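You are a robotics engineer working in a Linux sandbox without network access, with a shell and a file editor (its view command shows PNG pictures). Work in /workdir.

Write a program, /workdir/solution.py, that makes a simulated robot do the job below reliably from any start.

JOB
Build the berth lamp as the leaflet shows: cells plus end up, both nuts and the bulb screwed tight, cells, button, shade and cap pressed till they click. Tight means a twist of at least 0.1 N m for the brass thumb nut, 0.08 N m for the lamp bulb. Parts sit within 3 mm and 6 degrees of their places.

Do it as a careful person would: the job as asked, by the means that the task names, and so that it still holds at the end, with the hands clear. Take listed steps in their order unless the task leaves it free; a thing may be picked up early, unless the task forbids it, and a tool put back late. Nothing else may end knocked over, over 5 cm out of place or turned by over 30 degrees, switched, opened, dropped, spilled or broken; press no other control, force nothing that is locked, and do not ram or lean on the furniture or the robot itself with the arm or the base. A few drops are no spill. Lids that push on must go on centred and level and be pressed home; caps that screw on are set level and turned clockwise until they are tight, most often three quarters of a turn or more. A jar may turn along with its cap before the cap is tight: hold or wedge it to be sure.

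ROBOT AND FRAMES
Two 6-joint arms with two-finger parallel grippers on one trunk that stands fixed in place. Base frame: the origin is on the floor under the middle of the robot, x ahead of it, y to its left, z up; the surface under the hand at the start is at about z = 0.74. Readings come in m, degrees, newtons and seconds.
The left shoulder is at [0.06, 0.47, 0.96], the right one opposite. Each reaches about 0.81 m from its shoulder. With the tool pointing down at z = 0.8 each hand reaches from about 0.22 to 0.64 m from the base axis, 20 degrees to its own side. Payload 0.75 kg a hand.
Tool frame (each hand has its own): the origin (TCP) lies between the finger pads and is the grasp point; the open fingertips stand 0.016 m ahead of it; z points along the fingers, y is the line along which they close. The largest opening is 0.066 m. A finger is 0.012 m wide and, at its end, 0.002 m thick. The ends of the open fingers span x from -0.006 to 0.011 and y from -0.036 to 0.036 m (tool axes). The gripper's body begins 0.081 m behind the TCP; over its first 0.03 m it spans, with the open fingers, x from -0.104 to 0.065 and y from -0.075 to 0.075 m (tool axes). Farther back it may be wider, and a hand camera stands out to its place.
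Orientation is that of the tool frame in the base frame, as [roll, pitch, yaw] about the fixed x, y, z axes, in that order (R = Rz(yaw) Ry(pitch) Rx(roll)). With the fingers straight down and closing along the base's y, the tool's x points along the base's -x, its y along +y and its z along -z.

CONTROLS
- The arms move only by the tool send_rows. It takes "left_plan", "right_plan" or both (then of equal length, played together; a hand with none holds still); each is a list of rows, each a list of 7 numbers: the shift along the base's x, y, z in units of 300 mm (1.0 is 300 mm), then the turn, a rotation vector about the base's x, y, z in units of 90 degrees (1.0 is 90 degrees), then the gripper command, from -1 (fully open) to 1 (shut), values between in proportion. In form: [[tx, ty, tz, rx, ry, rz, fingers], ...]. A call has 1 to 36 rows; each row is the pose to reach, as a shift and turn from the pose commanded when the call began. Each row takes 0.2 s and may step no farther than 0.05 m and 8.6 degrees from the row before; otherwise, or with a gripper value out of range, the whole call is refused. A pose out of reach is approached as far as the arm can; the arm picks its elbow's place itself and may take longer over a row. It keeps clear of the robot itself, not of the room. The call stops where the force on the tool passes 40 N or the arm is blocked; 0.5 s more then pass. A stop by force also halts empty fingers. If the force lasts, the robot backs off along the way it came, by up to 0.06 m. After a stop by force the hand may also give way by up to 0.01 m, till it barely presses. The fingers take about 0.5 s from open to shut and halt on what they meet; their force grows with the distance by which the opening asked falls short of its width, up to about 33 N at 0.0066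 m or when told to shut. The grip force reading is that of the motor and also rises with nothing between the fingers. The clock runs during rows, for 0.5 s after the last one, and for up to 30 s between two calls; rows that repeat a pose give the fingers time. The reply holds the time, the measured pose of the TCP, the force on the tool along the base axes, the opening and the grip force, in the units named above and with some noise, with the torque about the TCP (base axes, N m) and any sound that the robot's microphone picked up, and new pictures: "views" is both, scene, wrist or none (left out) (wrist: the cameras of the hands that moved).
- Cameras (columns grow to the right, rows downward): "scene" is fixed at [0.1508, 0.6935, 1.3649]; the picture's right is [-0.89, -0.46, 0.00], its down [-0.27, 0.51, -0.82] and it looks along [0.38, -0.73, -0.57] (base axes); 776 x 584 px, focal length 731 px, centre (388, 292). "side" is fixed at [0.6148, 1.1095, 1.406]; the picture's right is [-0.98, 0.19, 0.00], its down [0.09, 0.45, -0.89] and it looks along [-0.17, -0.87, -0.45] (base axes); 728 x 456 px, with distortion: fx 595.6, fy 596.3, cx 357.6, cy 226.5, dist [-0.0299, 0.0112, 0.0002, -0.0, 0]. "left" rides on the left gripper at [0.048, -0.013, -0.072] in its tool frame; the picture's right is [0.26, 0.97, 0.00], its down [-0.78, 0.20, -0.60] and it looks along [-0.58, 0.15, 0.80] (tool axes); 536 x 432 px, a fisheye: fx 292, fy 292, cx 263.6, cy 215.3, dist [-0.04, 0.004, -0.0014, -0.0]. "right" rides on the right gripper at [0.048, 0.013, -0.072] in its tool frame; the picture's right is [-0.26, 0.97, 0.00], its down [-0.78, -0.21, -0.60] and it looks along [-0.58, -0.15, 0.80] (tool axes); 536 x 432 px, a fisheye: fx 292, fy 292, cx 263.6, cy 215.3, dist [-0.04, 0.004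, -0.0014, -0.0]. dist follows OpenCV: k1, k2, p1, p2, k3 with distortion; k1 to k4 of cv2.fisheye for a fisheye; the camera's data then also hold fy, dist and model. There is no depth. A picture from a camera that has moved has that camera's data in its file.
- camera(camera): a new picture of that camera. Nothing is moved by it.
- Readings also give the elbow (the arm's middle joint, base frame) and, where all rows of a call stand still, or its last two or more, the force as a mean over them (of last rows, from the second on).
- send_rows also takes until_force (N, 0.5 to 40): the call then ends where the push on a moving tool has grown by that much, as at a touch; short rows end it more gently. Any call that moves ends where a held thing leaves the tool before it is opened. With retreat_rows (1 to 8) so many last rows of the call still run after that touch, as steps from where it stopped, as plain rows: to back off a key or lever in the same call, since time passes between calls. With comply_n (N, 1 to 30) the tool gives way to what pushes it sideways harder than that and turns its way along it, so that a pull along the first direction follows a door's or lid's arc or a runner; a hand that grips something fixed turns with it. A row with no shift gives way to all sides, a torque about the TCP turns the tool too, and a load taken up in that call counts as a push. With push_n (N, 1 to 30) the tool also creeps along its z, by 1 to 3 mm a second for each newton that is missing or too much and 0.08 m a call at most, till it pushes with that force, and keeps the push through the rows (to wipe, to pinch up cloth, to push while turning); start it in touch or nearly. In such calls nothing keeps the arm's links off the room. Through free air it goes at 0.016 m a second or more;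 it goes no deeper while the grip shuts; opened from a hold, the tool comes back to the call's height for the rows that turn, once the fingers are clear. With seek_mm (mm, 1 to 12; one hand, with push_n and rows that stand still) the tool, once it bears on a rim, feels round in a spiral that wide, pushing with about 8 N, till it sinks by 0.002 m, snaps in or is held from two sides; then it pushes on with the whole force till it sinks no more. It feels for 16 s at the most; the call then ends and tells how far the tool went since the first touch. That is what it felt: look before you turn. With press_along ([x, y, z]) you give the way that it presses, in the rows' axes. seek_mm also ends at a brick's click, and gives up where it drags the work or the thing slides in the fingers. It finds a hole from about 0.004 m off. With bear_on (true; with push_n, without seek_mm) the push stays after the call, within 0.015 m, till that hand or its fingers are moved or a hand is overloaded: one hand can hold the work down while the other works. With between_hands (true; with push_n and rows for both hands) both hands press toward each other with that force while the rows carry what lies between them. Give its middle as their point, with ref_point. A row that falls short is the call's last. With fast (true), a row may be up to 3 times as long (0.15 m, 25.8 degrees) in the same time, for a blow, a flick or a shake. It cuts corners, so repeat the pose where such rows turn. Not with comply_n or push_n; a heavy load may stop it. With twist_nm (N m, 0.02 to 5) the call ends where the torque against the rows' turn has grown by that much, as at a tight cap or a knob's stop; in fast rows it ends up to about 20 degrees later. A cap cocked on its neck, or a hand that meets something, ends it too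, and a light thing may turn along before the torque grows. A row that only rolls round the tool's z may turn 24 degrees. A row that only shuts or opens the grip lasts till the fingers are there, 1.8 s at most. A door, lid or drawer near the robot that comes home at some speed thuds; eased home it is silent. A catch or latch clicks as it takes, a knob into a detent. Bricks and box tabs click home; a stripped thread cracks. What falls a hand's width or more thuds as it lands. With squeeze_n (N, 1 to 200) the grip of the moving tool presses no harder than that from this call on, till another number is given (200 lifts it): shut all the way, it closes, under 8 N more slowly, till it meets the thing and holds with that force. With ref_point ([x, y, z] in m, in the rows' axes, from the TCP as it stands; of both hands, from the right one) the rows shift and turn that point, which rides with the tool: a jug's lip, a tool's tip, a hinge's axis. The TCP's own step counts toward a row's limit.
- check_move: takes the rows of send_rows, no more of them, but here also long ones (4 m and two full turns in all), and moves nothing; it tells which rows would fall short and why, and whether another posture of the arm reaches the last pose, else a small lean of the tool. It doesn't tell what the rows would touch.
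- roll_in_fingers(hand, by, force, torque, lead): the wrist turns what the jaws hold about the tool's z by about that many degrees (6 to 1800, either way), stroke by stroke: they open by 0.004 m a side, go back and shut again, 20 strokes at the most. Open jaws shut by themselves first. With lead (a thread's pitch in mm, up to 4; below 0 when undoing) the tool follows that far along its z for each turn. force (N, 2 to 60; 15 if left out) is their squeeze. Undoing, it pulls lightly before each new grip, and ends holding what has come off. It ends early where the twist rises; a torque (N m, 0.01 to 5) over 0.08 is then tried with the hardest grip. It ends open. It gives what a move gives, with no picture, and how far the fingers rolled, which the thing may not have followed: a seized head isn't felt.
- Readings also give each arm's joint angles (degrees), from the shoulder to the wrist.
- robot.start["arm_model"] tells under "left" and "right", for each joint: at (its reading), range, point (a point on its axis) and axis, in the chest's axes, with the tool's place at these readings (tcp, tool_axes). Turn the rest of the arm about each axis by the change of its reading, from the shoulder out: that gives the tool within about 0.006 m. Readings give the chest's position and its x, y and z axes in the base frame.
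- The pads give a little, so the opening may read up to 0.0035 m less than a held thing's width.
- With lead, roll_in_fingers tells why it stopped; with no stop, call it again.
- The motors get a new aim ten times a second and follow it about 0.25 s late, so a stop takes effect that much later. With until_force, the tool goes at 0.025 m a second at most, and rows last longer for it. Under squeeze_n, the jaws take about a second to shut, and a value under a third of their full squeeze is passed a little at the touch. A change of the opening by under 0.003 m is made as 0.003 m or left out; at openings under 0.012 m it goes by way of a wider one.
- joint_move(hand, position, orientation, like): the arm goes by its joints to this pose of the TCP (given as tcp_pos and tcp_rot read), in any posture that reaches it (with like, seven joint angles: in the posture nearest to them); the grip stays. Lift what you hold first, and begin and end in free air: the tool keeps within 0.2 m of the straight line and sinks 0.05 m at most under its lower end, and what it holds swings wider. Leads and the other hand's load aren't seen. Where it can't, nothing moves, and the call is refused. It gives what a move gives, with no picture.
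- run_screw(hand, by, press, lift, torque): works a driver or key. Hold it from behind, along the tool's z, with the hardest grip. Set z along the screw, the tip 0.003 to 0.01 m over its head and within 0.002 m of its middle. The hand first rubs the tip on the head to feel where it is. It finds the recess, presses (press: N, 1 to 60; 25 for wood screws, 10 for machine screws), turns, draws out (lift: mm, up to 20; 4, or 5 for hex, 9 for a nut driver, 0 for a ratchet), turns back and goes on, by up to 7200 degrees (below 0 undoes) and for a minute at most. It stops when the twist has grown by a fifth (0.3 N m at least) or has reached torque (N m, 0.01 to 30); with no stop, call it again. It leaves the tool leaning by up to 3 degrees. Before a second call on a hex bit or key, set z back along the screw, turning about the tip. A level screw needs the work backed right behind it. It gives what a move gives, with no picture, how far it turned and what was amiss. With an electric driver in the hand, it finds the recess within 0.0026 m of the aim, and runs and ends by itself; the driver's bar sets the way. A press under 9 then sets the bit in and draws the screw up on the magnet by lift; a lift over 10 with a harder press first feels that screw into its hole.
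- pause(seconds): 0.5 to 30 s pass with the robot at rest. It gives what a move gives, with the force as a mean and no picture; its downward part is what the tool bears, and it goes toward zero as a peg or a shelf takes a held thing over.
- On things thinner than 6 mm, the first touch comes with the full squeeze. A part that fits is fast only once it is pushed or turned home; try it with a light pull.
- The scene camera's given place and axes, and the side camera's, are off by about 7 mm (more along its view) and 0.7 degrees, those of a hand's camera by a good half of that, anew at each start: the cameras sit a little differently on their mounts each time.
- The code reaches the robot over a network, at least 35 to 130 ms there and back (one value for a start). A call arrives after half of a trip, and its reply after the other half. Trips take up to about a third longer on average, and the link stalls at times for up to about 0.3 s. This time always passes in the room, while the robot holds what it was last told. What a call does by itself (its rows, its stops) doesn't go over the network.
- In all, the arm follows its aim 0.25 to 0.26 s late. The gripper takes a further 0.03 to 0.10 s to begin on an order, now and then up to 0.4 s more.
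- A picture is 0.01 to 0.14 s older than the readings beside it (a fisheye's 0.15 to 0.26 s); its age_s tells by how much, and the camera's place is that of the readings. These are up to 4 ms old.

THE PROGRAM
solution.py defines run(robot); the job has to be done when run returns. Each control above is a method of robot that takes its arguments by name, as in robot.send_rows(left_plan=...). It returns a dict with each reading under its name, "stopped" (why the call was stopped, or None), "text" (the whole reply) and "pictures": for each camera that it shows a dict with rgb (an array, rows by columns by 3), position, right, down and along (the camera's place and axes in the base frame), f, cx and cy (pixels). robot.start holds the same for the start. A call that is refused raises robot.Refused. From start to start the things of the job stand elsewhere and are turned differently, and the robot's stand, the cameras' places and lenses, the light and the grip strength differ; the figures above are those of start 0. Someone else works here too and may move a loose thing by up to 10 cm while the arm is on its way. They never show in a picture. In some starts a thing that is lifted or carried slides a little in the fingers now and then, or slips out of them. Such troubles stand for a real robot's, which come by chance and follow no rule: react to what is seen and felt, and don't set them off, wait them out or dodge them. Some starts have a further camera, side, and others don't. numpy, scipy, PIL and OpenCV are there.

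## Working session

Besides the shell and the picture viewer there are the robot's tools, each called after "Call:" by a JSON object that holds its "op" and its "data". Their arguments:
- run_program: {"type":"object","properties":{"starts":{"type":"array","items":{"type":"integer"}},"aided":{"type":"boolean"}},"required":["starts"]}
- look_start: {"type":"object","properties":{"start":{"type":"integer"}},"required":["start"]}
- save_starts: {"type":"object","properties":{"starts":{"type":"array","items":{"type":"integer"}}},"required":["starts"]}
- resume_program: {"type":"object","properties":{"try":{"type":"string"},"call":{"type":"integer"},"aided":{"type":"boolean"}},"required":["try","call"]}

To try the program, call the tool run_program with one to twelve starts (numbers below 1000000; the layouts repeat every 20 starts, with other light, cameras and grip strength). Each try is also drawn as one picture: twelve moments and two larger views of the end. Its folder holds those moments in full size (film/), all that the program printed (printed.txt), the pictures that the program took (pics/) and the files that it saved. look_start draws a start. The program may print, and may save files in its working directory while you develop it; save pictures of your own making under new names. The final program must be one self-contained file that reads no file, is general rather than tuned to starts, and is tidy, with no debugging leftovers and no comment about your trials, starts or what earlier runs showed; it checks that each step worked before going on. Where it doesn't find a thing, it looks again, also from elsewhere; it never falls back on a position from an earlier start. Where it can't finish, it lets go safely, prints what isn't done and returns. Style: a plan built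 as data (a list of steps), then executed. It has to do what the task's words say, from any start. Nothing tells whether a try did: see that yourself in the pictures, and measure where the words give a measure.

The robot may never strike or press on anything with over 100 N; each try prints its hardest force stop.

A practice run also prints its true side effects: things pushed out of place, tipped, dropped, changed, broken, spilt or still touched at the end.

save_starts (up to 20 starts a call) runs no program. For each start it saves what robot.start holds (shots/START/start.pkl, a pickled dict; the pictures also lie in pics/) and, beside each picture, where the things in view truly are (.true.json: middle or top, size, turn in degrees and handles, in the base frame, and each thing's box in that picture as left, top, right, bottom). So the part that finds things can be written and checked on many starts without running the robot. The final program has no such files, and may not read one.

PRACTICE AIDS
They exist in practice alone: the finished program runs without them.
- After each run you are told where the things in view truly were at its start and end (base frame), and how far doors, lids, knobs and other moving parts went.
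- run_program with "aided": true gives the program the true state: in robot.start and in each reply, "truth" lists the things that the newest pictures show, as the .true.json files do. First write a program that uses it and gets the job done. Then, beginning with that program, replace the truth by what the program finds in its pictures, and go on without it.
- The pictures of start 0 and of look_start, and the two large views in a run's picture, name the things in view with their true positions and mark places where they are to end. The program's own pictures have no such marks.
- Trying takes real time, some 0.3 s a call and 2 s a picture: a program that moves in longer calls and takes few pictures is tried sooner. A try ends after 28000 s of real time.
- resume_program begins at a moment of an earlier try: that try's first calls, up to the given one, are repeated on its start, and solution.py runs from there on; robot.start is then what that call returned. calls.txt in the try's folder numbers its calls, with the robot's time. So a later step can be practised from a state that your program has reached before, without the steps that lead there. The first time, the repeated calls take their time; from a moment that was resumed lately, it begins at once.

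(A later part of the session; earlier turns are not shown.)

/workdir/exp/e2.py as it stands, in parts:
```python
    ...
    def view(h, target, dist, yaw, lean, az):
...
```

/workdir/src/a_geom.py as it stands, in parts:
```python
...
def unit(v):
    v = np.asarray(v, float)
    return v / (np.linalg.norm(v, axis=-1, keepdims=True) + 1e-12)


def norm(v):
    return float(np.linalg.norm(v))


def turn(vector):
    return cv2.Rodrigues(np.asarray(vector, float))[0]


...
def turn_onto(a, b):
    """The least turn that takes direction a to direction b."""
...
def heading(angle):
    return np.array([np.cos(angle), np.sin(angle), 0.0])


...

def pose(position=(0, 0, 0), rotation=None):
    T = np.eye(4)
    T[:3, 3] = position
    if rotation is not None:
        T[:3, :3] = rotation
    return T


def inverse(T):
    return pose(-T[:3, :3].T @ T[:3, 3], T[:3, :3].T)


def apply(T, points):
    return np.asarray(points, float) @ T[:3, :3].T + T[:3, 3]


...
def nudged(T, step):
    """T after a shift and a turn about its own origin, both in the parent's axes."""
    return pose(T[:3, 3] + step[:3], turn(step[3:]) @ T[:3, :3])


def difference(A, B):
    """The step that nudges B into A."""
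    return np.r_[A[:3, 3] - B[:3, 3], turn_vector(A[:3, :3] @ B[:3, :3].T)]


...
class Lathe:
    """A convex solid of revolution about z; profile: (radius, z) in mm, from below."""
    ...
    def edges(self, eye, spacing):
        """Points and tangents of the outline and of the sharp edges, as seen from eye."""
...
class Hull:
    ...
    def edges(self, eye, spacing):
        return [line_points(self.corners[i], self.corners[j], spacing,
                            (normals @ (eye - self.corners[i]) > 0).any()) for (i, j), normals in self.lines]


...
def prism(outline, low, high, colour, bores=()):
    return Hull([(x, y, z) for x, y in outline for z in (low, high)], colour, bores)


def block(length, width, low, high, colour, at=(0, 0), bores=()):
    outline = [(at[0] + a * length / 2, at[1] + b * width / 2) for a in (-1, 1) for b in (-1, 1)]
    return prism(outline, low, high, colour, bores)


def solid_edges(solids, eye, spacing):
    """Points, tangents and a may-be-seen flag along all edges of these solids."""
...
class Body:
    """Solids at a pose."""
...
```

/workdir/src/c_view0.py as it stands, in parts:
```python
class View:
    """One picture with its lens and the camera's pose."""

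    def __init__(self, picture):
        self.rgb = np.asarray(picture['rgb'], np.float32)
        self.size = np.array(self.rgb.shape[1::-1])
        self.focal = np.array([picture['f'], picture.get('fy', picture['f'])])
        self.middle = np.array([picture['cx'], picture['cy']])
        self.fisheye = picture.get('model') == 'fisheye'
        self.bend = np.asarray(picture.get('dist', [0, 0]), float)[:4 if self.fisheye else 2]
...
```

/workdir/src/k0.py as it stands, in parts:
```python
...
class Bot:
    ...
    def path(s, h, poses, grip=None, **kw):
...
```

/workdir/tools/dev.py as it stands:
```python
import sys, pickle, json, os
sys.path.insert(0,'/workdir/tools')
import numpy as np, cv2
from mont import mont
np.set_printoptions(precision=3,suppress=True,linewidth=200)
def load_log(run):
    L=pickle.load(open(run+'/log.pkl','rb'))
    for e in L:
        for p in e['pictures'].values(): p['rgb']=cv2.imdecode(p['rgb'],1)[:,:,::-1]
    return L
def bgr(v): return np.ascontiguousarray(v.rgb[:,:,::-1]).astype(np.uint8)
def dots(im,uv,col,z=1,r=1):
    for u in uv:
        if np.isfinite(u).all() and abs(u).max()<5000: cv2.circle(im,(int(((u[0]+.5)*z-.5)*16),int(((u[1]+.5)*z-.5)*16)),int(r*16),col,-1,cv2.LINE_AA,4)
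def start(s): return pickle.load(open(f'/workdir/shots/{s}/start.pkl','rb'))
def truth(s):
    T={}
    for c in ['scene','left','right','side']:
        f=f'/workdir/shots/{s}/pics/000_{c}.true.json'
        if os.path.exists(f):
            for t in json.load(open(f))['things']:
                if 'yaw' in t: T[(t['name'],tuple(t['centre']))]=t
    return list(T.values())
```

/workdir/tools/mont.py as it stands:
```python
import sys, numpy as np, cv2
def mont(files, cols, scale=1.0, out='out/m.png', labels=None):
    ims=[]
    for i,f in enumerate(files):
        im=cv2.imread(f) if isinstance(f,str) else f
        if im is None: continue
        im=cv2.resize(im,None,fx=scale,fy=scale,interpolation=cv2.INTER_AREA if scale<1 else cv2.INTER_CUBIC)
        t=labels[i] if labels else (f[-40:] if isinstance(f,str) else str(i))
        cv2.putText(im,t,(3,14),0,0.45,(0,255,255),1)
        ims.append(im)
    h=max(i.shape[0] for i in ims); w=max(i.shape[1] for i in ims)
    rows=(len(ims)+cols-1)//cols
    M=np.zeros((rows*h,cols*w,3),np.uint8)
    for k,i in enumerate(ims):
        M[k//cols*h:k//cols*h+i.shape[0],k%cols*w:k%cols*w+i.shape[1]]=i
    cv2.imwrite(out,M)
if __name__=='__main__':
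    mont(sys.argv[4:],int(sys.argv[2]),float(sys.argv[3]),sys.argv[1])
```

```bash
cd /workdir; cat > src/c_view.py <<'E'


# ---------------------------------------------------------------- pictures

def colour_features(rgb):
    """Red and blue against green, and brightness against the board's grey, all as logarithms."""
    logs = np.log(np.maximum(rgb, 0) + 0.06)
    return np.stack([logs[..., 0] - logs[..., 1], logs[..., 2] - logs[..., 1], logs.max(-1)], -1)


def colour_odds(rgb):
    """For each white-balanced colour, how well it suits each material (0 to 1)."""
    features = colour_features(rgb).astype(np.float32)
    flat = features.reshape(-1, 3)
    odds = np.zeros((ANY + 1, len(flat)), np.float32)
    for colour, middle, spread in PALETTE:
        away = ((flat - np.float32(middle)) / np.float32(spread)) ** 2
        np.maximum(odds[colour], 1 / (1 + (away.sum(1) / 7) ** 3), out=odds[colour])
    odds[ANY] = 0.6
    return odds.reshape((ANY + 1,) + features.shape[:-1])


class View:
    """One picture with its lens and the camera's pose."""

    def __init__(self, picture, grey=None):
        self.rgb = np.asarray(picture['rgb'], np.float32)
        self.size = np.array(self.rgb.shape[1::-1])
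        self.focal = np.array([picture['f'], picture.get('fy', picture['f'])])
        self.middle = np.array([picture['cx'], picture['cy']])
        self.fisheye = picture.get('model') == 'fisheye'
        self.bend = np.asarray(picture.get('dist', [0, 0]), float)[:4 if self.fisheye else 2]
        axes = np.array([picture['right'], picture['down'], picture['along']]).T
        self.pose = pose(picture['position'], Rotation.from_matrix(axes).as_matrix())
        self.riders = []
        self.balance(np.array([1, 1.03, 1]) * (135 if self.fisheye else 112) if grey is None else grey)

    def balance(self, grey):
        self.grey = np.asarray(grey, np.float32)
        self.image = cv2.GaussianBlur(self.rgb, (0, 0), 0.6) / self.grey
        self.odds = colour_odds(self.image)

    @property
    def eye(self):
        return self.pose[:3, 3]

    def stretch(self, r):
        return 1 + sum(k * r ** (2 * i + 2) for i, k in enumerate(self.bend))

    def project(self, points):
        local = apply(inverse(self.pose), points)
        off = np.hypot(local[..., 0], local[..., 1]) + 1e-12
        angle = np.minimum(np.arctan2(off, local[..., 2]), 1.4 if self.fisheye else 1.0)
        r = angle if self.fisheye else np.tan(angle)
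        return local[..., :2] * (r * self.stretch(r) / off)[..., None] * self.focal + self.middle

    def rays(self, pixels):
        flat = (np.asarray(pixels, float) - self.middle) / self.focal
        r = seen = np.linalg.norm(flat, axis=-1, keepdims=True) + 1e-12
        for _ in range(6):
            r = seen / self.stretch(r)
        angle = r if self.fisheye else np.arctan(r)
        return np.concatenate([flat / seen * np.sin(angle), np.cos(angle)], -1) @ self.pose[:3, :3].T

    def on_level(self, pixels, z):
        """Where the rays of these pixels pass the height z."""
        rays = self.rays(pixels)
        return self.eye + rays * ((z - self.eye[2]) / np.minimum(rays[..., 2:], -1e-3))

    def shows(self, pixels, margin=3):
        inside = ((pixels >= margin) & (pixels <= self.size - 1 - margin)).all(-1)
        if self.fisheye:
            inside &= np.linalg.norm(pixels - self.middle, axis=-1) < 1.05 * self.focal[0] - margin
        return inside

    def suits(self, pixels, colours):
        """How well the picture suits these materials at these pixels."""
        x, y = (np.clip(np.rint(pixels[..., k]), 0, self.size[k] - 1).astype(int) for k in (0, 1))
        return self.odds[colours, y, x]

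    def cast(self, bodies, pixels):
        riders = [Body(rider.solids, self.pose @ rider.pose) for rider in self.riders]
        return cast(list(bodies) + riders, self.eye, self.rays(pixels))


class Outline:
    """The edges of some bodies that a view should show, and the materials on their two sides."""

    SIDE = 1.3

    def __init__(self, view, bodies, others=(), spacing=6.0):
        self.view, self.bodies = view, bodies
        points, tangents, owner = [], [], []
        for number, body in enumerate(bodies):
            eye = apply(inverse(body.pose), view.eye)
            nearest = max(min(norm(s.centre - eye) for s in body.solids), 0.05)
            p, t, keep = solid_edges(body.solids, eye, max(spacing * nearest / view.focal[0], 1.5 * MM))
            points.append(apply(body.pose, p[keep]))
            tangents.append(t[keep] @ body.pose[:3, :3].T)
            owner.append(np.full(keep.sum(), number))
            self.__dict__.setdefault('source', []).append(np.flatnonzero(keep))
        points, tangents, owner, source = map(np.concatenate, (points, tangents, owner, self.source))
        pixels = view.project(points)
        along = view.project(points + 1e-4 * tangents) - pixels
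        keep = view.shows(pixels, 4)
        points, pixels, owner, source = points[keep], pixels[keep], owner[keep], source[keep]
        normals = unit(along[keep]) @ np.array([[0, 1], [-1, 0]])
        distance = np.linalg.norm(points - view.eye, axis=1)
        sides = np.concatenate([pixels - self.SIDE * normals, pixels + self.SIDE * normals])
        depth, colour, upward, met = (a.reshape(2, -1) for a in view.cast(list(bodies) + list(others), sides))
        slack = 1.5 * MM + 4 * distance / view.focal[0]
        seen = (depth > distance - slack).all(0) & (met == owner).any(0) & (depth < distance + 2 * slack).any(0)
        rise = np.where(colour[0] == colour[1], np.round(upward[1] - upward[0]), 0)
        keep = seen & ((colour[0] != colour[1]) | (rise != 0))
        self.owner, self.source, self.normals = owner[keep], source[keep], normals[keep]
        self.colours, self.rise = colour[:, keep], np.sign(rise[keep])
        self.local = points[keep]
        for number, body in enumerate(bodies):
            self.local[self.owner == number] = apply(inverse(body.pose), self.local[self.owner == number])

    def points(self):
        poses = np.array([body.pose for body in self.bodies])[self.owner]
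        return np.einsum('nij,nj->ni', poses[:, :3, :3], self.local) + poses[:, :3, 3]

    def linearise(self, movers):
        """The edge pixels, and how they move (x, y by 6 numbers a mover) as the movers are nudged."""
        points = self.points()
        pixels = self.view.project(points)
        slope = np.stack([self.view.project(points + 1e-5 * axis) - pixels for axis in np.eye(3)], -1) / 1e-5
        rates = np.zeros((len(points), 2, 6 * len(movers)))
        for k, mover in enumerate(movers):
            share = -np.ones(len(points)) if mover is self.view else np.array(
                [body is mover for body in self.bodies], float)[self.owner]
            lever = (points - mover.pose[:3, 3])[:, None]
            rates[:, :, 6 * k:6 * k + 6] = share[:, None, None] * np.concatenate([slope, np.cross(lever, slope)], -1)
        return pixels, rates

    def agreement(self, pixels, side):
        """How well the materials beside these pixels suit the edges."""
        before = self.view.suits(pixels - side * self.normals, self.colours[0])
        return before * self.view.suits(pixels + side * self.normals, self.colours[1])

    def search(self, pixels, reach):
        """Looks across each edge for the step between its materials: its offset and a trust in it."""
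        steps = np.arange(-reach - 2, reach + 2.01, 0.5)
        line = (pixels + steps[:, None, None] * self.normals).astype(np.float32)
        rgb = cv2.remap(self.view.image, line[..., 0], line[..., 1], cv2.INTER_LINEAR, borderMode=cv2.BORDER_REPLICATE)
        change = rgb[5:-3] - rgb[3:-5]
        slope = np.linalg.norm(change, axis=-1)
        contrast = slope / (0.15 + rgb[4:-4].max(-1))
        suits = self.view.suits(line[:-8], self.colours[0]) * self.view.suits(line[8:], self.colours[1])
        suits = suits * (change.sum(-1) * self.rise >= 0)
        peak = (slope >= np.roll(slope, 1, 0)) & (slope >= np.roll(slope, -1, 0))
        peak[[0, -1]] = False
        trust = peak * suits * contrast ** 2 / (contrast ** 2 + 0.06 ** 2)
        best = (trust * np.sqrt(contrast) / (1 + (steps[4:-4, None] / reach) ** 2)).argmax(0)
        best, column = np.clip(best, 1, len(slope) - 2), np.arange(len(pixels))
        a, b, c = (slope[best + k, column] for k in (-1, 0, 1))
        fine = np.clip(0.5 * (a - c) / np.minimum(a - 2 * b + c, -1e-6), -0.5, 0.5)
        return steps[4:-4][best] + 0.5 * fine, trust[best, column]


class Fit:
    """Nudges cameras and bodies till the bodies' edges lie on the pictures' edges.

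    free maps each view or body that may move to the covariance of its pose.
    """

    EDGE_NOISE = 1.2

    def __init__(self, views, bodies, free, others=(), spacing=6.0):
        self.views, self.bodies, self.others, self.spacing = views, bodies, others, spacing
        self.movers = list(free)
        self.first = [mover.pose.copy() for mover in self.movers]
        self.prior = np.zeros((6 * len(free),) * 2)
        for k, covariance in enumerate(free.values()):
            self.prior[6 * k:6 * k + 6, 6 * k:6 * k + 6] = covariance + 1e-12 * np.eye(6)
        self.evidence = np.zeros_like(self.prior)
        self.hits, self.edges = np.zeros(len(bodies)), np.zeros(len(bodies))

    def outlines(self):
        outlines = [Outline(view, self.bodies, self.others, self.spacing) for view in self.views]
        return [outline for outline in outlines if len(outline.owner)]

    def offset(self):
        return np.concatenate([difference(m.pose, T) for m, T in zip(self.movers, self.first)])

    def nudge(self, step):
        for k, mover in enumerate(self.movers):
            mover.pose = nudged(mover.pose, step[6 * k:6 * k + 6])

    def roughly(self, draws=700, rounds=5):
        """Draws poses from the prior, and again around the best ones, by the materials alone."""
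        random = np.random.default_rng(1)
        samples = []
        for outline in self.outlines():
            outline.keep(random.permutation(np.flatnonzero(outline.rise == 0))[:250])
            samples.append((outline, *outline.linearise(self.movers)))
        if not sum(len(pixels) for _, pixels, _ in samples):
            return self
        root = np.linalg.cholesky(self.prior)
        elite = np.zeros((1, len(root)))
        for k in range(rounds):
            width = 1.2 * 0.5 ** k
            trials = elite[random.integers(len(elite), size=draws)] + width * random.normal(size=(draws, len(root)))
            trials = np.vstack([elite, trials])
            score = -0.3 * (trials ** 2).sum(1)
            for outline, pixels, rates in samples:
                moved = pixels + np.einsum('nij,mj->mni', rates @ root, trials, optimize=True)
                score += sum(outline.agreement(moved, side).sum(1) for side in (2, 2 + 8 * width / 1.2))
            elite = trials[np.argsort(-score)[:12]]
        self.nudge(root @ elite[0])
        return self

    def finely(self, reaches=(8, 5, 3, 2)):
        for k, reach in enumerate(reaches):
            if k % 2 == 0 or k == len(reaches) - 1:
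                outlines = self.outlines()
            found = []
            for outline in outlines:
                pixels, rates = outline.linearise(self.movers)
                found.append((np.einsum('ni,nij->nj', outline.normals, rates), *outline.search(pixels, reach),
                              outline.owner))
            if not found:
                return self
            rows, offsets, trust, owner = map(np.concatenate, zip(*found))
            step, information = np.zeros(len(self.prior)), np.linalg.inv(self.prior)
            for scale in np.geomspace(reach, max(0.22 * reach, 0.5), 6):
                weight = trust / (1 + ((offsets - rows @ step) / scale) ** 2) ** 2
                self.evidence = (rows.T * weight) @ rows / self.EDGE_NOISE ** 2
                pull = (rows.T * weight) @ offsets / self.EDGE_NOISE ** 2 - information @ self.offset()
                step = np.linalg.solve(self.evidence + information, pull)
            self.nudge(step)
        good = (trust > 0.25) & (np.abs(offsets - rows @ step) < 1.0)
        self.hits = np.bincount(owner, good, len(self.bodies))
        self.edges = np.bincount(owner, minlength=len(self.bodies))
        return self

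    @property
    def share(self):
        """The share of the edges that the pictures confirm."""
        return self.hits.sum() / max(self.edges.sum(), 10)

    def covariance(self, mover):
        k = 6 * self.movers.index(mover)
        return np.linalg.inv(self.evidence + np.linalg.inv(self.prior))[k:k + 6, k:k + 6]


def spread(shift, angle):
    """A pose's covariance from its scatter in mm and degrees (one number or one an axis)."""
    return np.diag(np.r_[np.ones(3) * shift * MM, np.ones(3) * angle * DEG] ** 2)
E
python3 - <<'E'
s=open('/workdir/src/c_view.py').read()
s=s.replace('''    def points(self):
        poses''','''    def keep(self, index):
        self.owner, self.normals, self.rise = self.owner[index], self.normals[index], self.rise[index]
        self.local, self.colours = self.local[index], self.colours[:, index]

    def points(self):
        poses''')
open('/workdir/src/c_view.py','w').write(s)
E
cat > src/b_models0.py <<'E'
PALETTE = [(GREY, (0, 0, -0.1), (0.035, 0.045, 0.22)), (MAT, (-0.27, -0.28, -0.3), (0.05, 0.05, 0.3)),
           (WOOD, (0.36, -0.58, -0.1), (0.1, 0.15, 0.45)), (BLUE, (-0.62, 0.55, -0.1), (0.16, 0.13, 0.4)),
           (GREEN, (-0.95, -0.6, -0.3), (0.3, 0.16, 0.4)), (WHITE, (0.03, -0.08, 0.3), (0.04, 0.06, 0.22)),
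           (CREAM, (0.06, -0.22, 0.3), (0.04, 0.07, 0.22)), (BRASS, (0.28, -0.95, -0.1), (0.14, 0.3, 0.5)),
           (DARK, (0, 0, -1.5), (0.15, 0.2, 0.33)), (STEEL, (0, 0, -0.1), (0.08, 0.1, 0.5))]
D0 = dict(bx=125, by=300, ix=120, iy=295, rx=-80, ry=160, rl=108, rw=28, rh=14, rp=36, rr=8, gx=-80, gy=-140, gr=14, gi=7.5, gh=12,
  R=62, h1=14, Ro=60.5, Ri=57, h2=20, hf=16, tx=92, tw=35, th=15, px=77, pr=3, ph=26, hl=76, hw=22, hh=24, wp=27, wr=7.4, py=38, por=4.2, poh=59, sr=2.2, sh=73,
  a1=48, b1=12, a2=12, b2=38, pt=2, hy=38, hr=3, so=10.5, si=7, st=17)
def models(d):
    globals().update({'_'+k: v for k, v in d.items()})
    board=[block(2*_bx,2*_by,-12,-0.4,WOOD), block(2*_ix,2*_iy,-1,0,GREY),
       block(_rw,_rl,0,_rh,WOOD,(_rx,_ry),[rod(_rr,3,_rh,WOOD,(_rx,_ry+k*_rp)) for k in (-1,0,1)]),
       rod(_gr,0,_gh,WOOD,(_gx,_gy),[rod(_gi,1,_gh,WOOD,(_gx,_gy))])]
    foot=[rod(_R,0,_h1,BLUE), rod(_Ro,_h1,_h2,BLUE,bores=[rod(_Ri,_hf,_h2+0.0,BLUE)]), rod(_Ri+0.01,_hf-1,_hf+0.01,BLUE),
       block(_tx-55,_tw,0,_th,BLUE,(-(_tx+55)/2,0)), rod(_pr,_th,_ph,STEEL,(-_px,0)),
       block(_hl,_hw,_hf,_hh,DARK,bores=[rod(_wr,_hf+.1,_hh,DARK,(k*_wp,0)) for k in (-1,0,1)])]
    for k in (-1,1): foot+=[rod(_por,_hf,_poh,BRASS,(0,k*_py)), rod(_sr,_poh,_sh,BRASS,(0,k*_py))]
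    oc=[(sx*x,sy*y) for sx in (-1,1) for sy in (-1,1) for x,y in ((_b1,_a1),(_b2,_a2))]
    plate=[prism(oc,0,_pt,GREEN,[rod(_hr,0,_pt,DARK,(0,k*_hy)) for k in (-1,1)]), rod(_so,_pt,_st,WHITE,bores=[rod(_si,_pt+1,_st,DARK)])]
    return board,foot,plate
TABLE=[block(900,1500,-20,-12,MAT)]
E
cat > tools/an2.py <<'E'
import sys,time; sys.path.insert(0,'/workdir/tools')
from dev import *
for f in ('a_geom','b_models0','c_view'): exec(open(f'/workdir/src/{f}.py').read())
L=load_log('runs/004_start1')
B,F,P=models(D0)
board=Body(B,pose([0.553,0.03,0.752])); table=Body(TABLE,board.pose); foot=Body(F,pose([0.548,0.03,0.752])); plate=Body(P,pose([0.593,0.19,0.752],turn(EZ*12*DEG)))
ims=[];V=[]
for i,e in enumerate(L[:-11]):
    for c,p in e['pictures'].items():
        t=time.time(); v=View(p); T0=v.pose.copy()
        cov=spread(7,0.7) if not v.fisheye else spread(8,2.5)
        f=Fit([v],[board,foot,plate],{v:cov},[table]).roughly().finely((10,8,6,5,4,3))
        d=difference(v.pose,T0); print(i,c,'%.2f'%f.share,f.hits,d[:3]/MM,d[3:]/DEG,'%.2f'%(time.time()-t))
        im=bgr(v); o=f.outlines()[0]; dots(im,v.project(o.points()),(0,0,255),r=0.8); ims.append(im[:432,:536]); V.append((i,c,v.pose,f.share))
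pickle.dump(V,open('out/v4.pkl','wb'))
mont(ims[4:16],4,0.9,'out/m.png')
E
python3 tools/an2.py
```

```text
0 scene 0.39 [339. 109.  67.] [-5.216 -1.709 -0.275] [ 0.315 -1.07  -0.18 ] 0.26
0 right 0.26 [116. 157.   0.] [-4.789  0.743 -5.831] [ 1.235 -1.225  1.4  ] 0.16
0 left 0.35 [194.  96.  39.] [ 1.597 -0.764 -5.45 ] [0.944 0.679 0.111] 0.16
0 side 0.28 [110. 111.  19.] [ 0.252 -3.603  1.638] [ 0.589  0.156 -0.1  ] 0.18
3 left 0.32 [ 62. 221.  52.] [ 4.488 -0.582 -7.884] [ 1.569  0.498 -0.112] 0.16
5 left 0.24 [  9. 198.  37.] [ 5.351  0.135 -8.114] [ 1.781  0.683 -0.057] 0.15
7 left 0.26 [ 19. 200.  81.] [ 6.745  1.959 -6.833] [ 0.808  0.901 -0.457] 0.16
9 left 0.28 [ 57. 246.   0.] [ 6.633  0.519 -6.956] [0.244 2.031 0.116] 0.16
11 left 0.24 [ 54. 182.   0.] [ 7.894  3.154 -8.327] [-0.85   1.524  0.109] 0.17
13 left 0.26 [  2. 236.   0.] [-1.203 -3.315 -5.503] [-0.472  1.023  1.129] 0.16
15 left 0.31 [ 59. 192.  59.] [ 9.118  6.894 -6.206] [ 1.314 -0.109  0.128] 0.17
17 left 0.24 [ 33. 163.  84.] [ 5.094  3.715 -9.926] [1.508 0.441 0.189] 0.17
19 left 0.24 [ 61. 158.  66.] [ 6.33   1.359 -8.898] [1.21  0.377 0.027] 0.17
21 left 0.27 [131.  16.  83.] [ 2.267  3.724 -6.177] [0.709 0.555 0.015] 0.16
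23 left 0.28 [ 95. 143.  64.] [ 3.586 -3.134 -5.395] [ 0.192  0.62  -0.425] 0.17
25 left 0.19 [38.  0. 56.] [ 3.236  5.369 -5.007] [1.292 1.164 0.188] 0.14
27 left 0.40 [ 36.  26. 122.] [ 4.748  1.424 -6.13 ] [0.884 0.927 0.032] 0.14
29 left 0.18 [  1.  28. 104.] [ 6.397 -2.096 -3.868] [ 0.382  1.552 -0.379] 0.16
31 left 0.27 [68.  0. 30.] [ 1.794  3.637 -5.497] [ 0.141  0.282 -0.149] 0.13
33 left 0.28 [ 85. 149.  69.] [ 3.885 -1.829 -4.045] [ 0.796  1.563 -0.006] 0.17
35 left 0.33 [98.  0.  6.] [ 1.82   1.867 -3.258] [0.562 0.941 0.389] 0.13
37 left 0.66 [51.  0.  0.] [-0.002  5.494  4.925] [ 1.338 -0.698  0.089] 0.11
39 left 0.21 [98. 35. 21.] [ 2.926 -4.512 -0.734] [ 0.233  1.683 -0.835] 0.16
41 left 0.40 [186. 125.  70.] [ 4.506  0.167 -4.18 ] [ 0.813  1.032 -0.095] 0.16
44 right 0.36 [161. 137.  36.] [-1.861 -4.667 -4.541] [ 1.031 -1.341  1.545] 0.15
46 right 0.27 [95.  0.  0.] [-2.773  1.694  0.887] [-0.246 -1.161  1.594] 0.14
48 right 0.17 [103.  49.   0.] [-0.362  0.515 -1.616] [-0.927 -2.404  1.019] 0.16
50 right 0.59 [141.   0.   0.] [ -0.603   5.98  -10.391] [-1.046 -2.624  1.373] 0.12
52 right 0.19 [85. 24.  0.] [-3.7    3.991 -2.734] [-0.251 -1.337  1.113] 0.15
54 right 0.11 [48. 37.  0.] [-3.895  2.671  0.978] [ 0.799 -0.193  1.619] 0.17
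56 right 0.14 [122.  18.   0.] [ -3.708 -22.068  -7.691] [ 3.968 -2.058  2.383] 0.16
58 right 0.35 [ 66. 173.  47.] [-3.128 -2.286 -4.147] [ 0.384 -2.308  0.949] 0.16
60 right 0.31 [ 85. 225.  36.] [-0.301 -1.708 -3.958] [ 1.309 -1.594  1.349] 0.16
62 right 0.30 [ 70. 210.  57.] [-3.988  0.398 -4.656] [ 0.949 -1.442  1.876] 0.17
```

View /workdir/out/m.png

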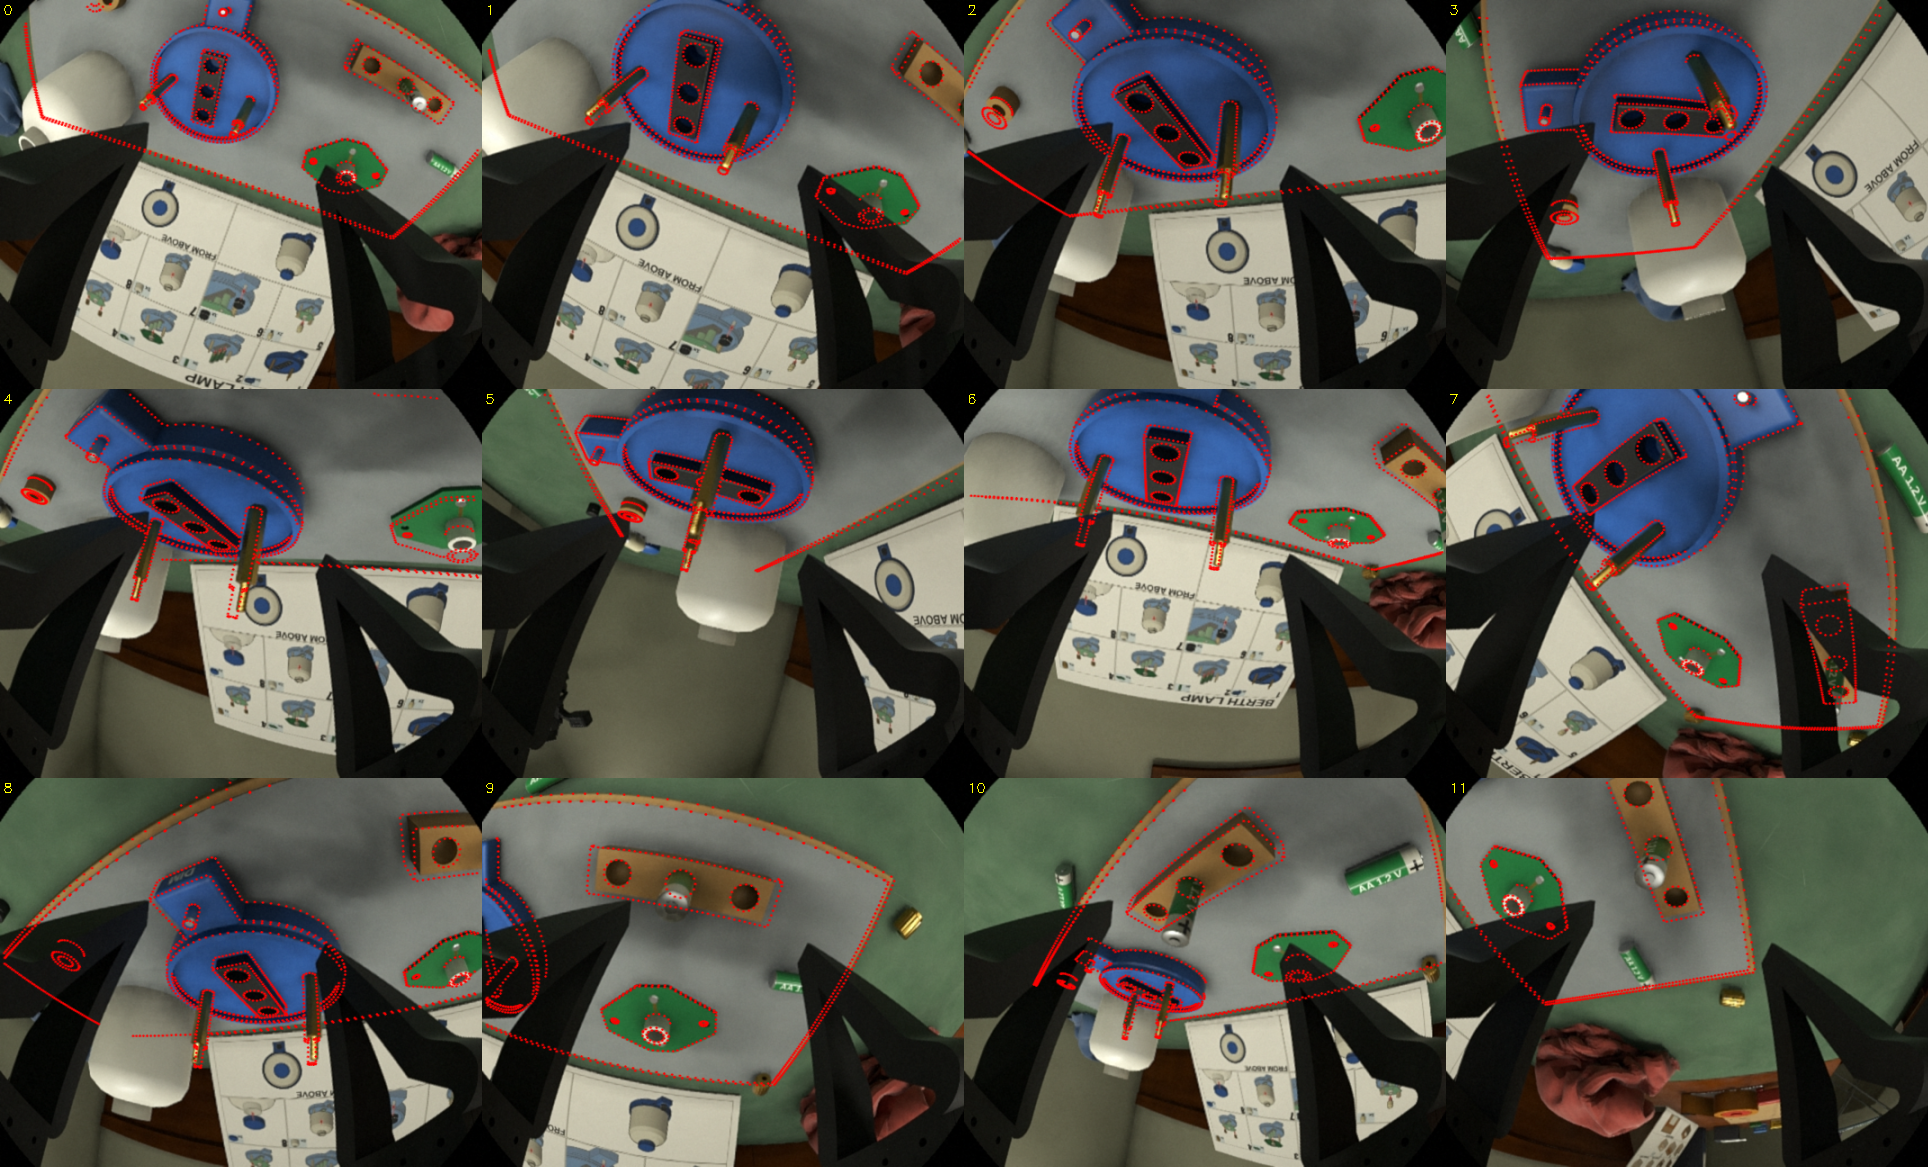

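```bash
cd /workdir; cat > tools/bundle.py <<'E'
# dev: fit model dimensions together with poses
def raw_edges(view,body,solids,spacing):
    eye = apply(inverse(body.pose), view.eye)
    nearest = max(min(norm(s.centre - eye) for s in body.solids), 0.05)
    return apply(body.pose,solid_edges(solids, eye, max(spacing * nearest / view.focal[0], 1.5 * MM))[0])
def bundle(items,build,d,keys,reaches,sig=3.0,spacing=6.0,verbose=True):
    """items: (view, bodies(list of (Body,index in build output)), others, movers{obj:cov}); movers may be shared"""
    movers={}
    for it in items: movers.update(it[3])
    ml=list(movers); first=[m.pose.copy() for m in ml]; nk=len(keys); N=nk+6*len(ml); d00=dict(d)
    for reach in reaches:
        S=build(d); Sd=[build({**d,k:d[k]+1e-3}) for k in keys]
        rows=[];offs=[];tr=[]
        for v,bs,others,mv in items:
            for b,i in bs: b.solids=S[i]
            o=Outline(v,[b for b,i in bs],others,spacing)
            if not len(o.owner): continue
            px,rates=o.linearise(list(mv)); off,t=o.search(px,reach)
            r=np.zeros((len(px),N)); g=np.einsum('ni,nij->nj',o.normals,rates)
            for k,m in enumerate(mv): j=nk+6*ml.index(m); r[:,j:j+6]=g[:,6*k:6*k+6]
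            for n,(b,i) in enumerate(bs):
                sel=o.owner==n
                if not sel.any(): continue
                base=raw_edges(v,b,S[i],spacing)
                for k in range(nk):
                    if sig_of(Sd[k][i])==sig_of(S[i]): continue
                    P=raw_edges(v,b,Sd[k][i],spacing)
                    if P.shape!=base.shape or abs(P-base).max()>1e-4: continue
                    r[sel,k]=((v.project(P[o.source[sel]])-v.project(base[o.source[sel]]))*o.normals[sel]).sum(1)/1e-3
            rows.append(r);offs.append(off);tr.append(t)
        rows,offs,tr=map(np.concatenate,(rows,offs,tr))
        info=np.zeros((N,N)); info[:nk,:nk]=np.eye(nk)/sig**2
        for k,m in enumerate(ml): info[nk+6*k:nk+6*k+6,nk+6*k:nk+6*k+6]=np.linalg.inv(movers[m]+1e-12*np.eye(6))
        x0=np.r_[[d[k]-d00[k] for k in keys],np.concatenate([difference(m.pose,T) for m,T in zip(ml,first)])]
        step=np.zeros(N)
        for sc in np.geomspace(reach,max(.3*reach,.5),5):
            w=tr/(1+((offs-rows@step)/sc)**2)**2; H=(rows.T*w)@rows+info
            step=np.linalg.solve(H,(rows.T*w)@offs-info@x0)
        for k,key in enumerate(keys): d[key]+=step[k]
        for k,m in enumerate(ml): m.pose=nudged(m.pose,step[nk+6*k:nk+6*k+6])
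        res=offs-rows@step; g=tr>0.25
        if verbose: print(reach,'n',len(res),'trusted',g.mean().round(2),'mad',np.median(abs(res[g])).round(3))
    sd=np.sqrt(np.diag(np.linalg.inv(H)))[:nk]
    print(' '.join(f'{k}={d[k]:.2f}({s:.2f})' for k,s in zip(keys,sd)))
    S=build(d)
    for v,bs,others,mv in items:
        for b,i in bs: b.solids=S[i]
    return d
def sig_of(solids):
    o=[]
    for s in solids:
        o.append((s.profile.tobytes(),s.at.tobytes()) if isinstance(s,Lathe) else s.corners.tobytes()); o+=sig_of(s.bores)
    return o
E
cat > tools/an3.py <<'E'
import sys,time; sys.path.insert(0,'/workdir/tools')
from dev import *
for f in ('src/a_geom','src/b_models0','src/c_view','tools/bundle'): exec(open(f'/workdir/{f}.py').read())
L=load_log('runs/004_start1'); V=pickle.load(open('out/v4.pkl','rb'))
B,F,P=models(D0)
board=Body(B,pose([0.553,0.03,0.752])); table=Body(TABLE,board.pose); foot=Body(F,pose([0.548,0.03,0.752])); plate=Body(P,pose([0.593,0.19,0.752],turn(EZ*12*DEG)))
items=[]
for i,c,T,sh in V:
    v=View(L[i]['pictures'][c]); 
    if i!=56: v.pose=T
    items.append((v,[(board,0),(foot,1),(plate,2)],[table],{v:spread(6,1.5),foot:spread([1,1,.01],[.01,.01,.3])}))
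d=dict(D0); keys=[k for k in d if k not in ('bx','by')]
bundle(items,models,d,keys,(10,8,8,6,6,5,4,4,3,3,2,2))
print(foot.pose)
pickle.dump((d,[(i,c,it[0].pose) for (i,c,_,_),it in zip(V,items)]),open('out/b4.pkl','wb'))
ims=[]
for it in items:
    v=it[0]; o=Outline(v,[board,foot,plate],[table]); im=cv2.resize(bgr(v),None,fx=2,fy=2,interpolation=cv2.INTER_CUBIC); dots(im,v.project(o.points()),(0,0,255),2,0.9); ims.append(im[:600])
mont([ims[k] for k in (6,8,13,17)],2,0.9,'out/m.png')
E
time python3 tools/an3.py
```

```text
10 n 28656 trusted 0.43 mad 0.3
8 n 27654 trusted 0.43 mad 0.254
8 n 27670 trusted 0.43 mad 0.261
6 n 27669 trusted 0.42 mad 0.252
6 n 27734 trusted 0.42 mad 0.253
5 n 27706 trusted 0.42 mad 0.246
4 n 27692 trusted 0.42 mad 0.234
4 n 27719 trusted 0.42 mad 0.233
3 n 27773 trusted 0.41 mad 0.224
3 n 27742 trusted 0.41 mad 0.22
2 n 27771 trusted 0.4 mad 0.206
2 n 27859 trusted 0.4 mad 0.202
ix=119.36(0.09) iy=294.47(0.10) rx=-79.85(0.10) ry=159.99(0.12) rl=99.45(0.22) rw=25.53(0.10) rh=13.51(0.12) rp=35.88(0.10) rr=7.60(0.06) gx=-79.75(0.15) gy=-124.76(0.33) gr=14.93(0.10) gi=7.53(0.18) gh=13.23(0.16) R=58.14(0.33) h1=16.88(0.29) Ro=60.82(0.07) Ri=56.75(0.07) h2=23.17(0.11) hf=17.93(0.12) tx=91.19(0.17) tw=34.41(0.20) th=15.53(0.16) px=76.95(0.16) pr=2.02(0.09) ph=27.67(0.18) hl=71.98(0.21) hw=20.07(0.10) hh=26.18(0.11) wp=25.95(0.11) wr=7.12(0.06) py=40.00(0.07) por=4.68(0.06) poh=58.63(0.17) sr=2.49(0.06) sh=71.66(0.16) a1=48.01(0.09) b1=12.04(0.11) a2=12.07(0.18) b2=38.00(0.10) pt=2.71(0.10) hy=40.00(0.30) hr=3.08(0.19) so=10.42(0.08) si=7.07(0.10) st=16.78(0.13)
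[[ 1.     0.001 -0.     0.548]
 [-0.001  1.     0.     0.03 ]
 [ 0.    -0.     1.     0.752]
 [ 0.     0.     0.     1.   ]]
real	0m47.873s
user	0m50.818s
sys	0m1.647s
```

View /workdir/out/m.png

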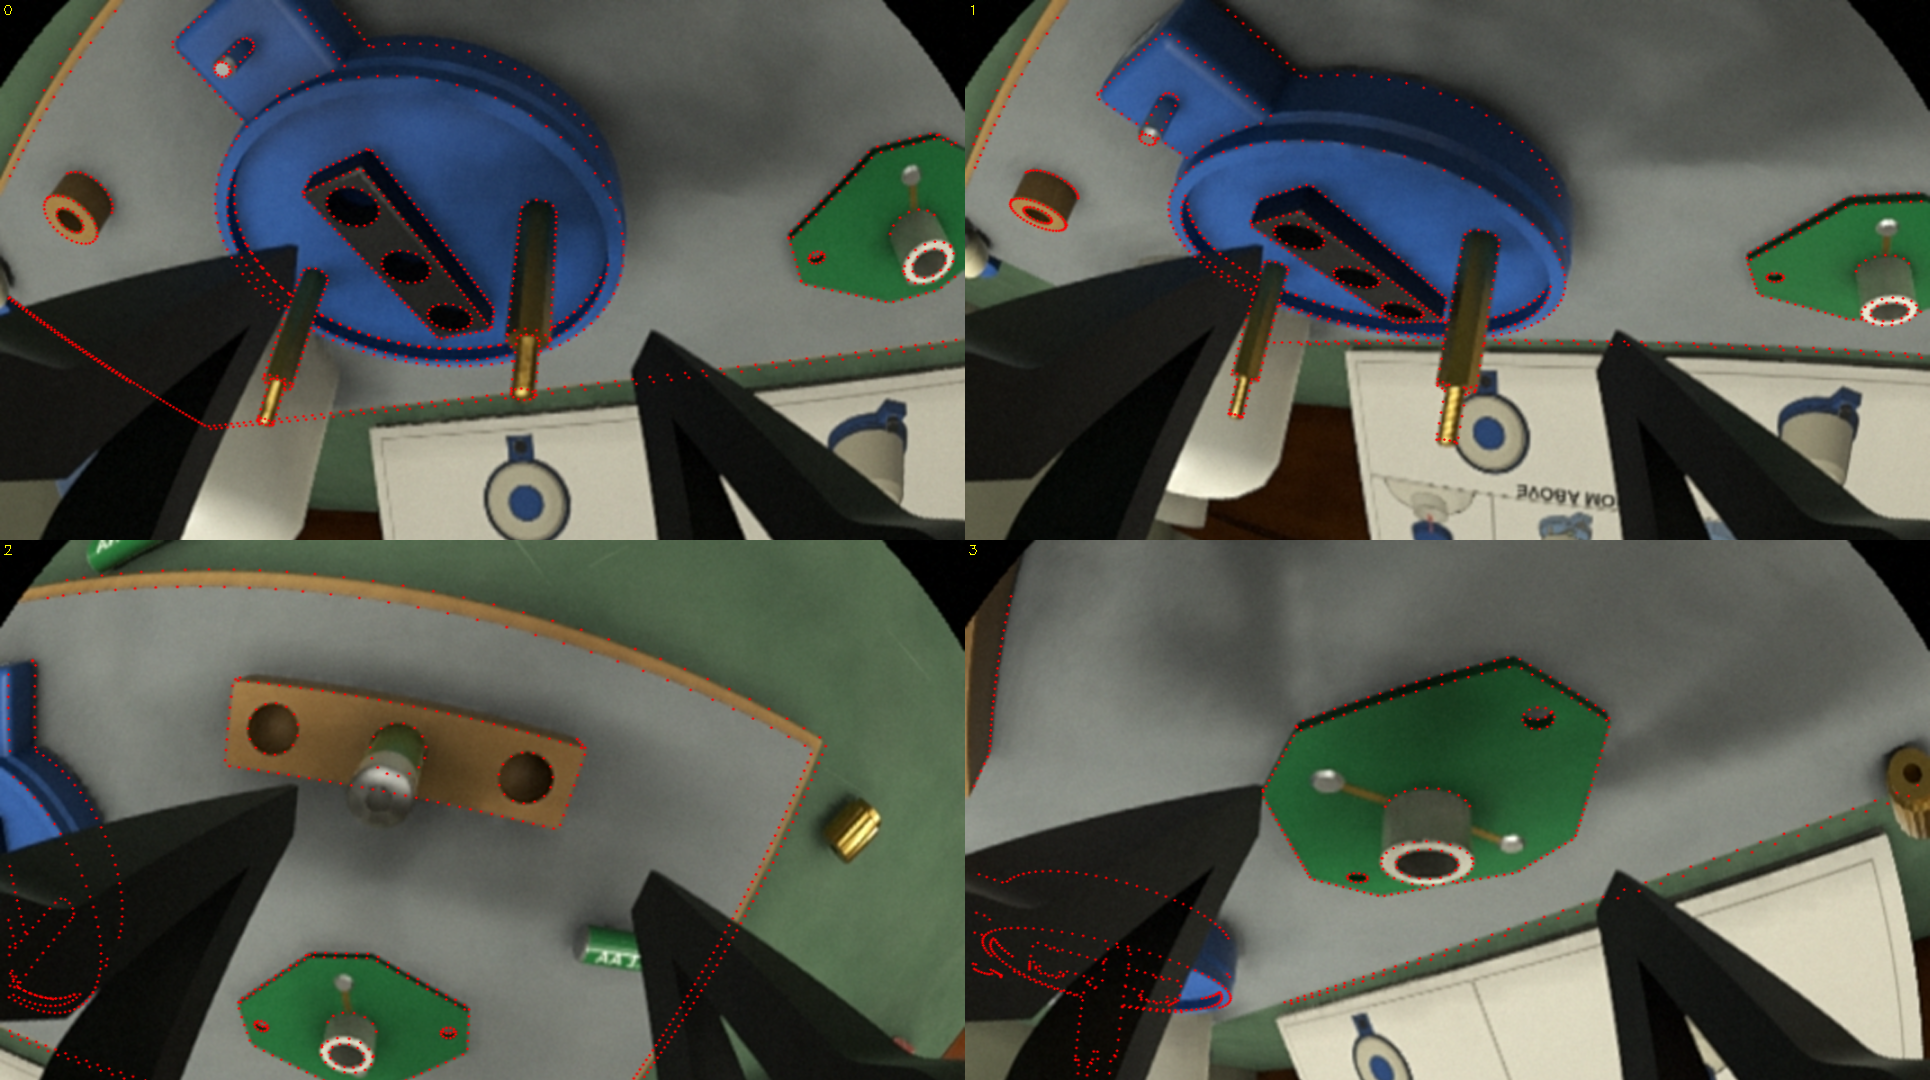

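```bash
cd /workdir; cat > tools/an4.py <<'E'
import sys,time; sys.path.insert(0,'/workdir/tools')
from dev import *
for f in ('src/a_geom','src/b_models0','src/c_view','tools/bundle'): exec(open(f'/workdir/{f}.py').read())
L=load_log('runs/004_start1'); d,V=pickle.load(open('out/b4.pkl','rb'))
d.update(R=62,R0=60,hc=2,h1=17, cr=7.1,cw=38,cl=49,nr=2.7,nl=50.5, kr=6.5,kh=4,kR=9,kH=24,kc=0.7, ur=6.5,uh=16,u1=8,u2=22,uR=12.5,u3=48,u4=7,uH=55, tr=10,tH=16,tc=1, pR=25,p1=14,p2=15,p3=19,pH=21,
   S=56,s1=80,s2r=52,s2=95,s3r=40,s3=106,s4r=20,s4=112,sn=20,sni=17,sH=126)
def build(d):
    B,F,P=models(d)
    F[0]=Lathe([(_R0,0),(_R,_hc),(_R,_h1-1),(_Ro,_h1+.5)],BLUE)
    cell=[rod(_cr,0,_cw,GREEN),rod(_cr,_cw,_cl,WHITE),rod(_nr,_cl,_nl,STEEL)]
    nut=[rod(_kr,0,_kh,BRASS),Lathe([(_kR-_kc,_kh),(_kR,_kh+_kc),(_kR,_kH-_kc),(_kR-_kc,_kH)],BRASS)]
    bulb=[rod(_ur,0,_uh,STEEL),Lathe([(_u1,_uh),(_uR,_u2),(_uR,_u3),(_u4,_uH)],CREAM)]
    button=[Lathe([(_tr,0),(_tr,_tH-_tc),(_tr-_tc,_tH)],DARK)]
    cap=[Lathe([(_pR,0),(_pR,_p1),(_p2,_p3),(1,_pH)],BLUE)]
    shade=[Lathe([(_S,0),(_S,_s1),(_s2r,_s2),(_s3r,_s3),(_s4r,_s4)],WHITE),rod(_sn,_s4,_sH,WHITE,bores=[rod(_sni,_s4+1,_sH,STEEL)])]
    return B,F,P,cell,nut,bulb,button,cap,shade
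S=build(d)
board=Body(S[0],pose([0.553,0.03,0.752])); table=Body(TABLE,board.pose); foot=Body(S[1],pose([0.548,0.03,0.752])); plate=Body(S[2],pose([0.593,0.19,0.752],turn(EZ*12*DEG)))
views={}
for i,c,T in V:
    v=View(L[i]['pictures'][c]); v.pose=T; views[i,c]=v
def lying(c,az,l): a=heading(az); return pose(np.array(c)-a*l/2,turn_onto(EZ,a))
parts=[]
for k,c,l,vs in [(3,[0.526,0.288,0.759],.0505,[(31,'left'),(33,'left')]),(4,[0.455,0.366,0.749],.024,[(35,'left'),(37,'left'),(39,'left')]),(5,[0.45,-0.226,0.7645],.055,[(46,'right'),(48,'right')])]:
    best=None
    for az in np.arange(0,360,20)*DEG:
        b=Body(S[k],lying(c,az,l)); f=Fit([views[x] for x in vs],[b],{b:spread([3,3,.3],[2,2,8])},[board,table]).roughly(200,3).finely((6,4,3))
        if best is None or f.hits.sum()>best[0]: best=(f.hits.sum(),b,f.share,az)
    print(k,best[0],best[2],best[1].pose[:3,2:].T); parts.append((best[1],k))
for k,c in [(3,[0.473,0.19,0.755]),(6,[0.394,-0.165,0.740]),(7,[0.463,-0.302,0.74]),(8,[0.598,-0.12,0.752])]: parts.append((Body(S[k],pose(c)),k))
items=[]
for (i,c),v in views.items():
    mv={v:spread(3,1)}
    for n,(b,k) in enumerate(parts): mv[b]=spread([1.5,1.5,.5],[3,3,3]) if n<3 else spread([.7,.7,.05],.05)
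    items.append((v,[(board,0),(foot,1),(plate,2)]+parts,[table],mv))
keys=[k for k in d if k not in D0 or k in ('R','h1','gy','gh','gr','poh','sh','ph','pr')]
bundle(items,build,d,keys,(6,6,5,4,4,3,3,2,2))
for b,k in parts: print(k,b.pose[:3,2:].T)
pickle.dump((d,[(i,c,v.pose) for (i,c),v in views.items()]),open('out/b5.pkl','wb'))
ims=[]
for key,box in [((31,'left'),(160,40,160,120)),((37,'left'),(160,20,160,120)),((48,'right'),(200,60,160,120)),((50,'right'),(200,40,160,120)),((54,'right'),(200,60,160,120)),((23,'left'),(170,80,160,120)),((56,'right'),(140,170,330,250)),((58,'right'),(140,0,330,250)),((0,'scene'),(340,80,160,120))]:
    v=views[key]; z=640/box[2]; o=Outline(v,[board,foot,plate]+[b for b,k in parts],[table],4); im=cv2.resize(bgr(v)[box[1]:box[1]+box[3],box[0]:box[0]+box[2]],None,fx=z,fy=z,interpolation=cv2.INTER_CUBIC); dots(im,v.project(o.points())-box[:2],(0,0,255),z,1); ims.append(im)
mont(ims,3,1,'out/m.png')
E
time python3 tools/an4.py
```

```text
3 72.0 0.4528301886792453 [[-0.038  0.999  0.009]
 [ 0.527  0.263  0.759]]
4 18.0 0.13846153846153847 [[ 0.912 -0.411  0.002]
 [ 0.444  0.37   0.749]]
5 19.0 0.19791666666666666 [[ 0.838  0.546  0.003]
 [ 0.432 -0.246  0.765]]
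6 n 32108 trusted 0.44 mad 0.248
6 n 32309 trusted 0.44 mad 0.261
5 n 32251 trusted 0.44 mad 0.254
4 n 32344 trusted 0.43 mad 0.246
4 n 32328 trusted 0.43 mad 0.244
3 n 32403 trusted 0.43 mad 0.235
3 n 32384 trusted 0.43 mad 0.235
2 n 32434 trusted 0.42 mad 0.219
2 n 32445 trusted 0.42 mad 0.215
gy=-124.73(0.18) gr=14.92(0.09) gh=13.26(0.12) R=61.82(0.13) h1=17.70(0.08) pr=2.03(0.09) ph=27.73(0.14) poh=58.60(0.13) sh=71.77(0.11) R0=58.89(0.77) hc=2.56(0.43) cr=6.94(0.07) cw=37.60(0.17) cl=48.35(0.16) nr=2.71(0.10) nl=50.19(0.16) kr=6.98(0.43) kh=0.04(0.21) kR=8.76(0.24) kH=24.18(0.32) kc=1.45(0.41) ur=4.04(0.29) uh=13.18(0.47) u1=6.20(0.55) u2=21.71(2.77) uR=11.77(1.19) u3=47.73(2.59) u4=6.91(2.13) uH=54.93(2.08) tr=9.90(0.23) tH=14.34(0.36) tc=-0.04(0.33) pR=24.66(0.45) p1=15.17(0.92) p2=15.74(2.66) p3=20.47(1.23) pH=22.66(0.89) S=56.27(0.26) s1=79.64(2.86) s2r=50.64(1.30) s2=94.51(2.54) s3r=38.91(2.55) s3=104.28(1.80) s4r=20.89(0.29) s4=109.69(0.16) sn=20.99(0.21) sni=17.79(0.15) sH=125.68(0.15)
3 [[-0.04   0.999 -0.001]
 [ 0.527  0.263  0.759]]
4 [[ 0.901 -0.433  0.017]
 [ 0.444  0.371  0.749]]
5 [[ 0.833  0.553  0.006]
 [ 0.432 -0.244  0.764]]
3 [[ 0.    -0.     1.   ]
 [ 0.473  0.19   0.755]]
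6 [[ 0.     0.     1.   ]
 [ 0.394 -0.165  0.74 ]]
7 [[-0.    -0.     1.   ]
 [ 0.463 -0.302  0.74 ]]
8 [[-0.     0.     1.   ]
 [ 0.598 -0.12   0.752]]
real	0m31.689s
user	0m34.880s
sys	0m1.488s
```

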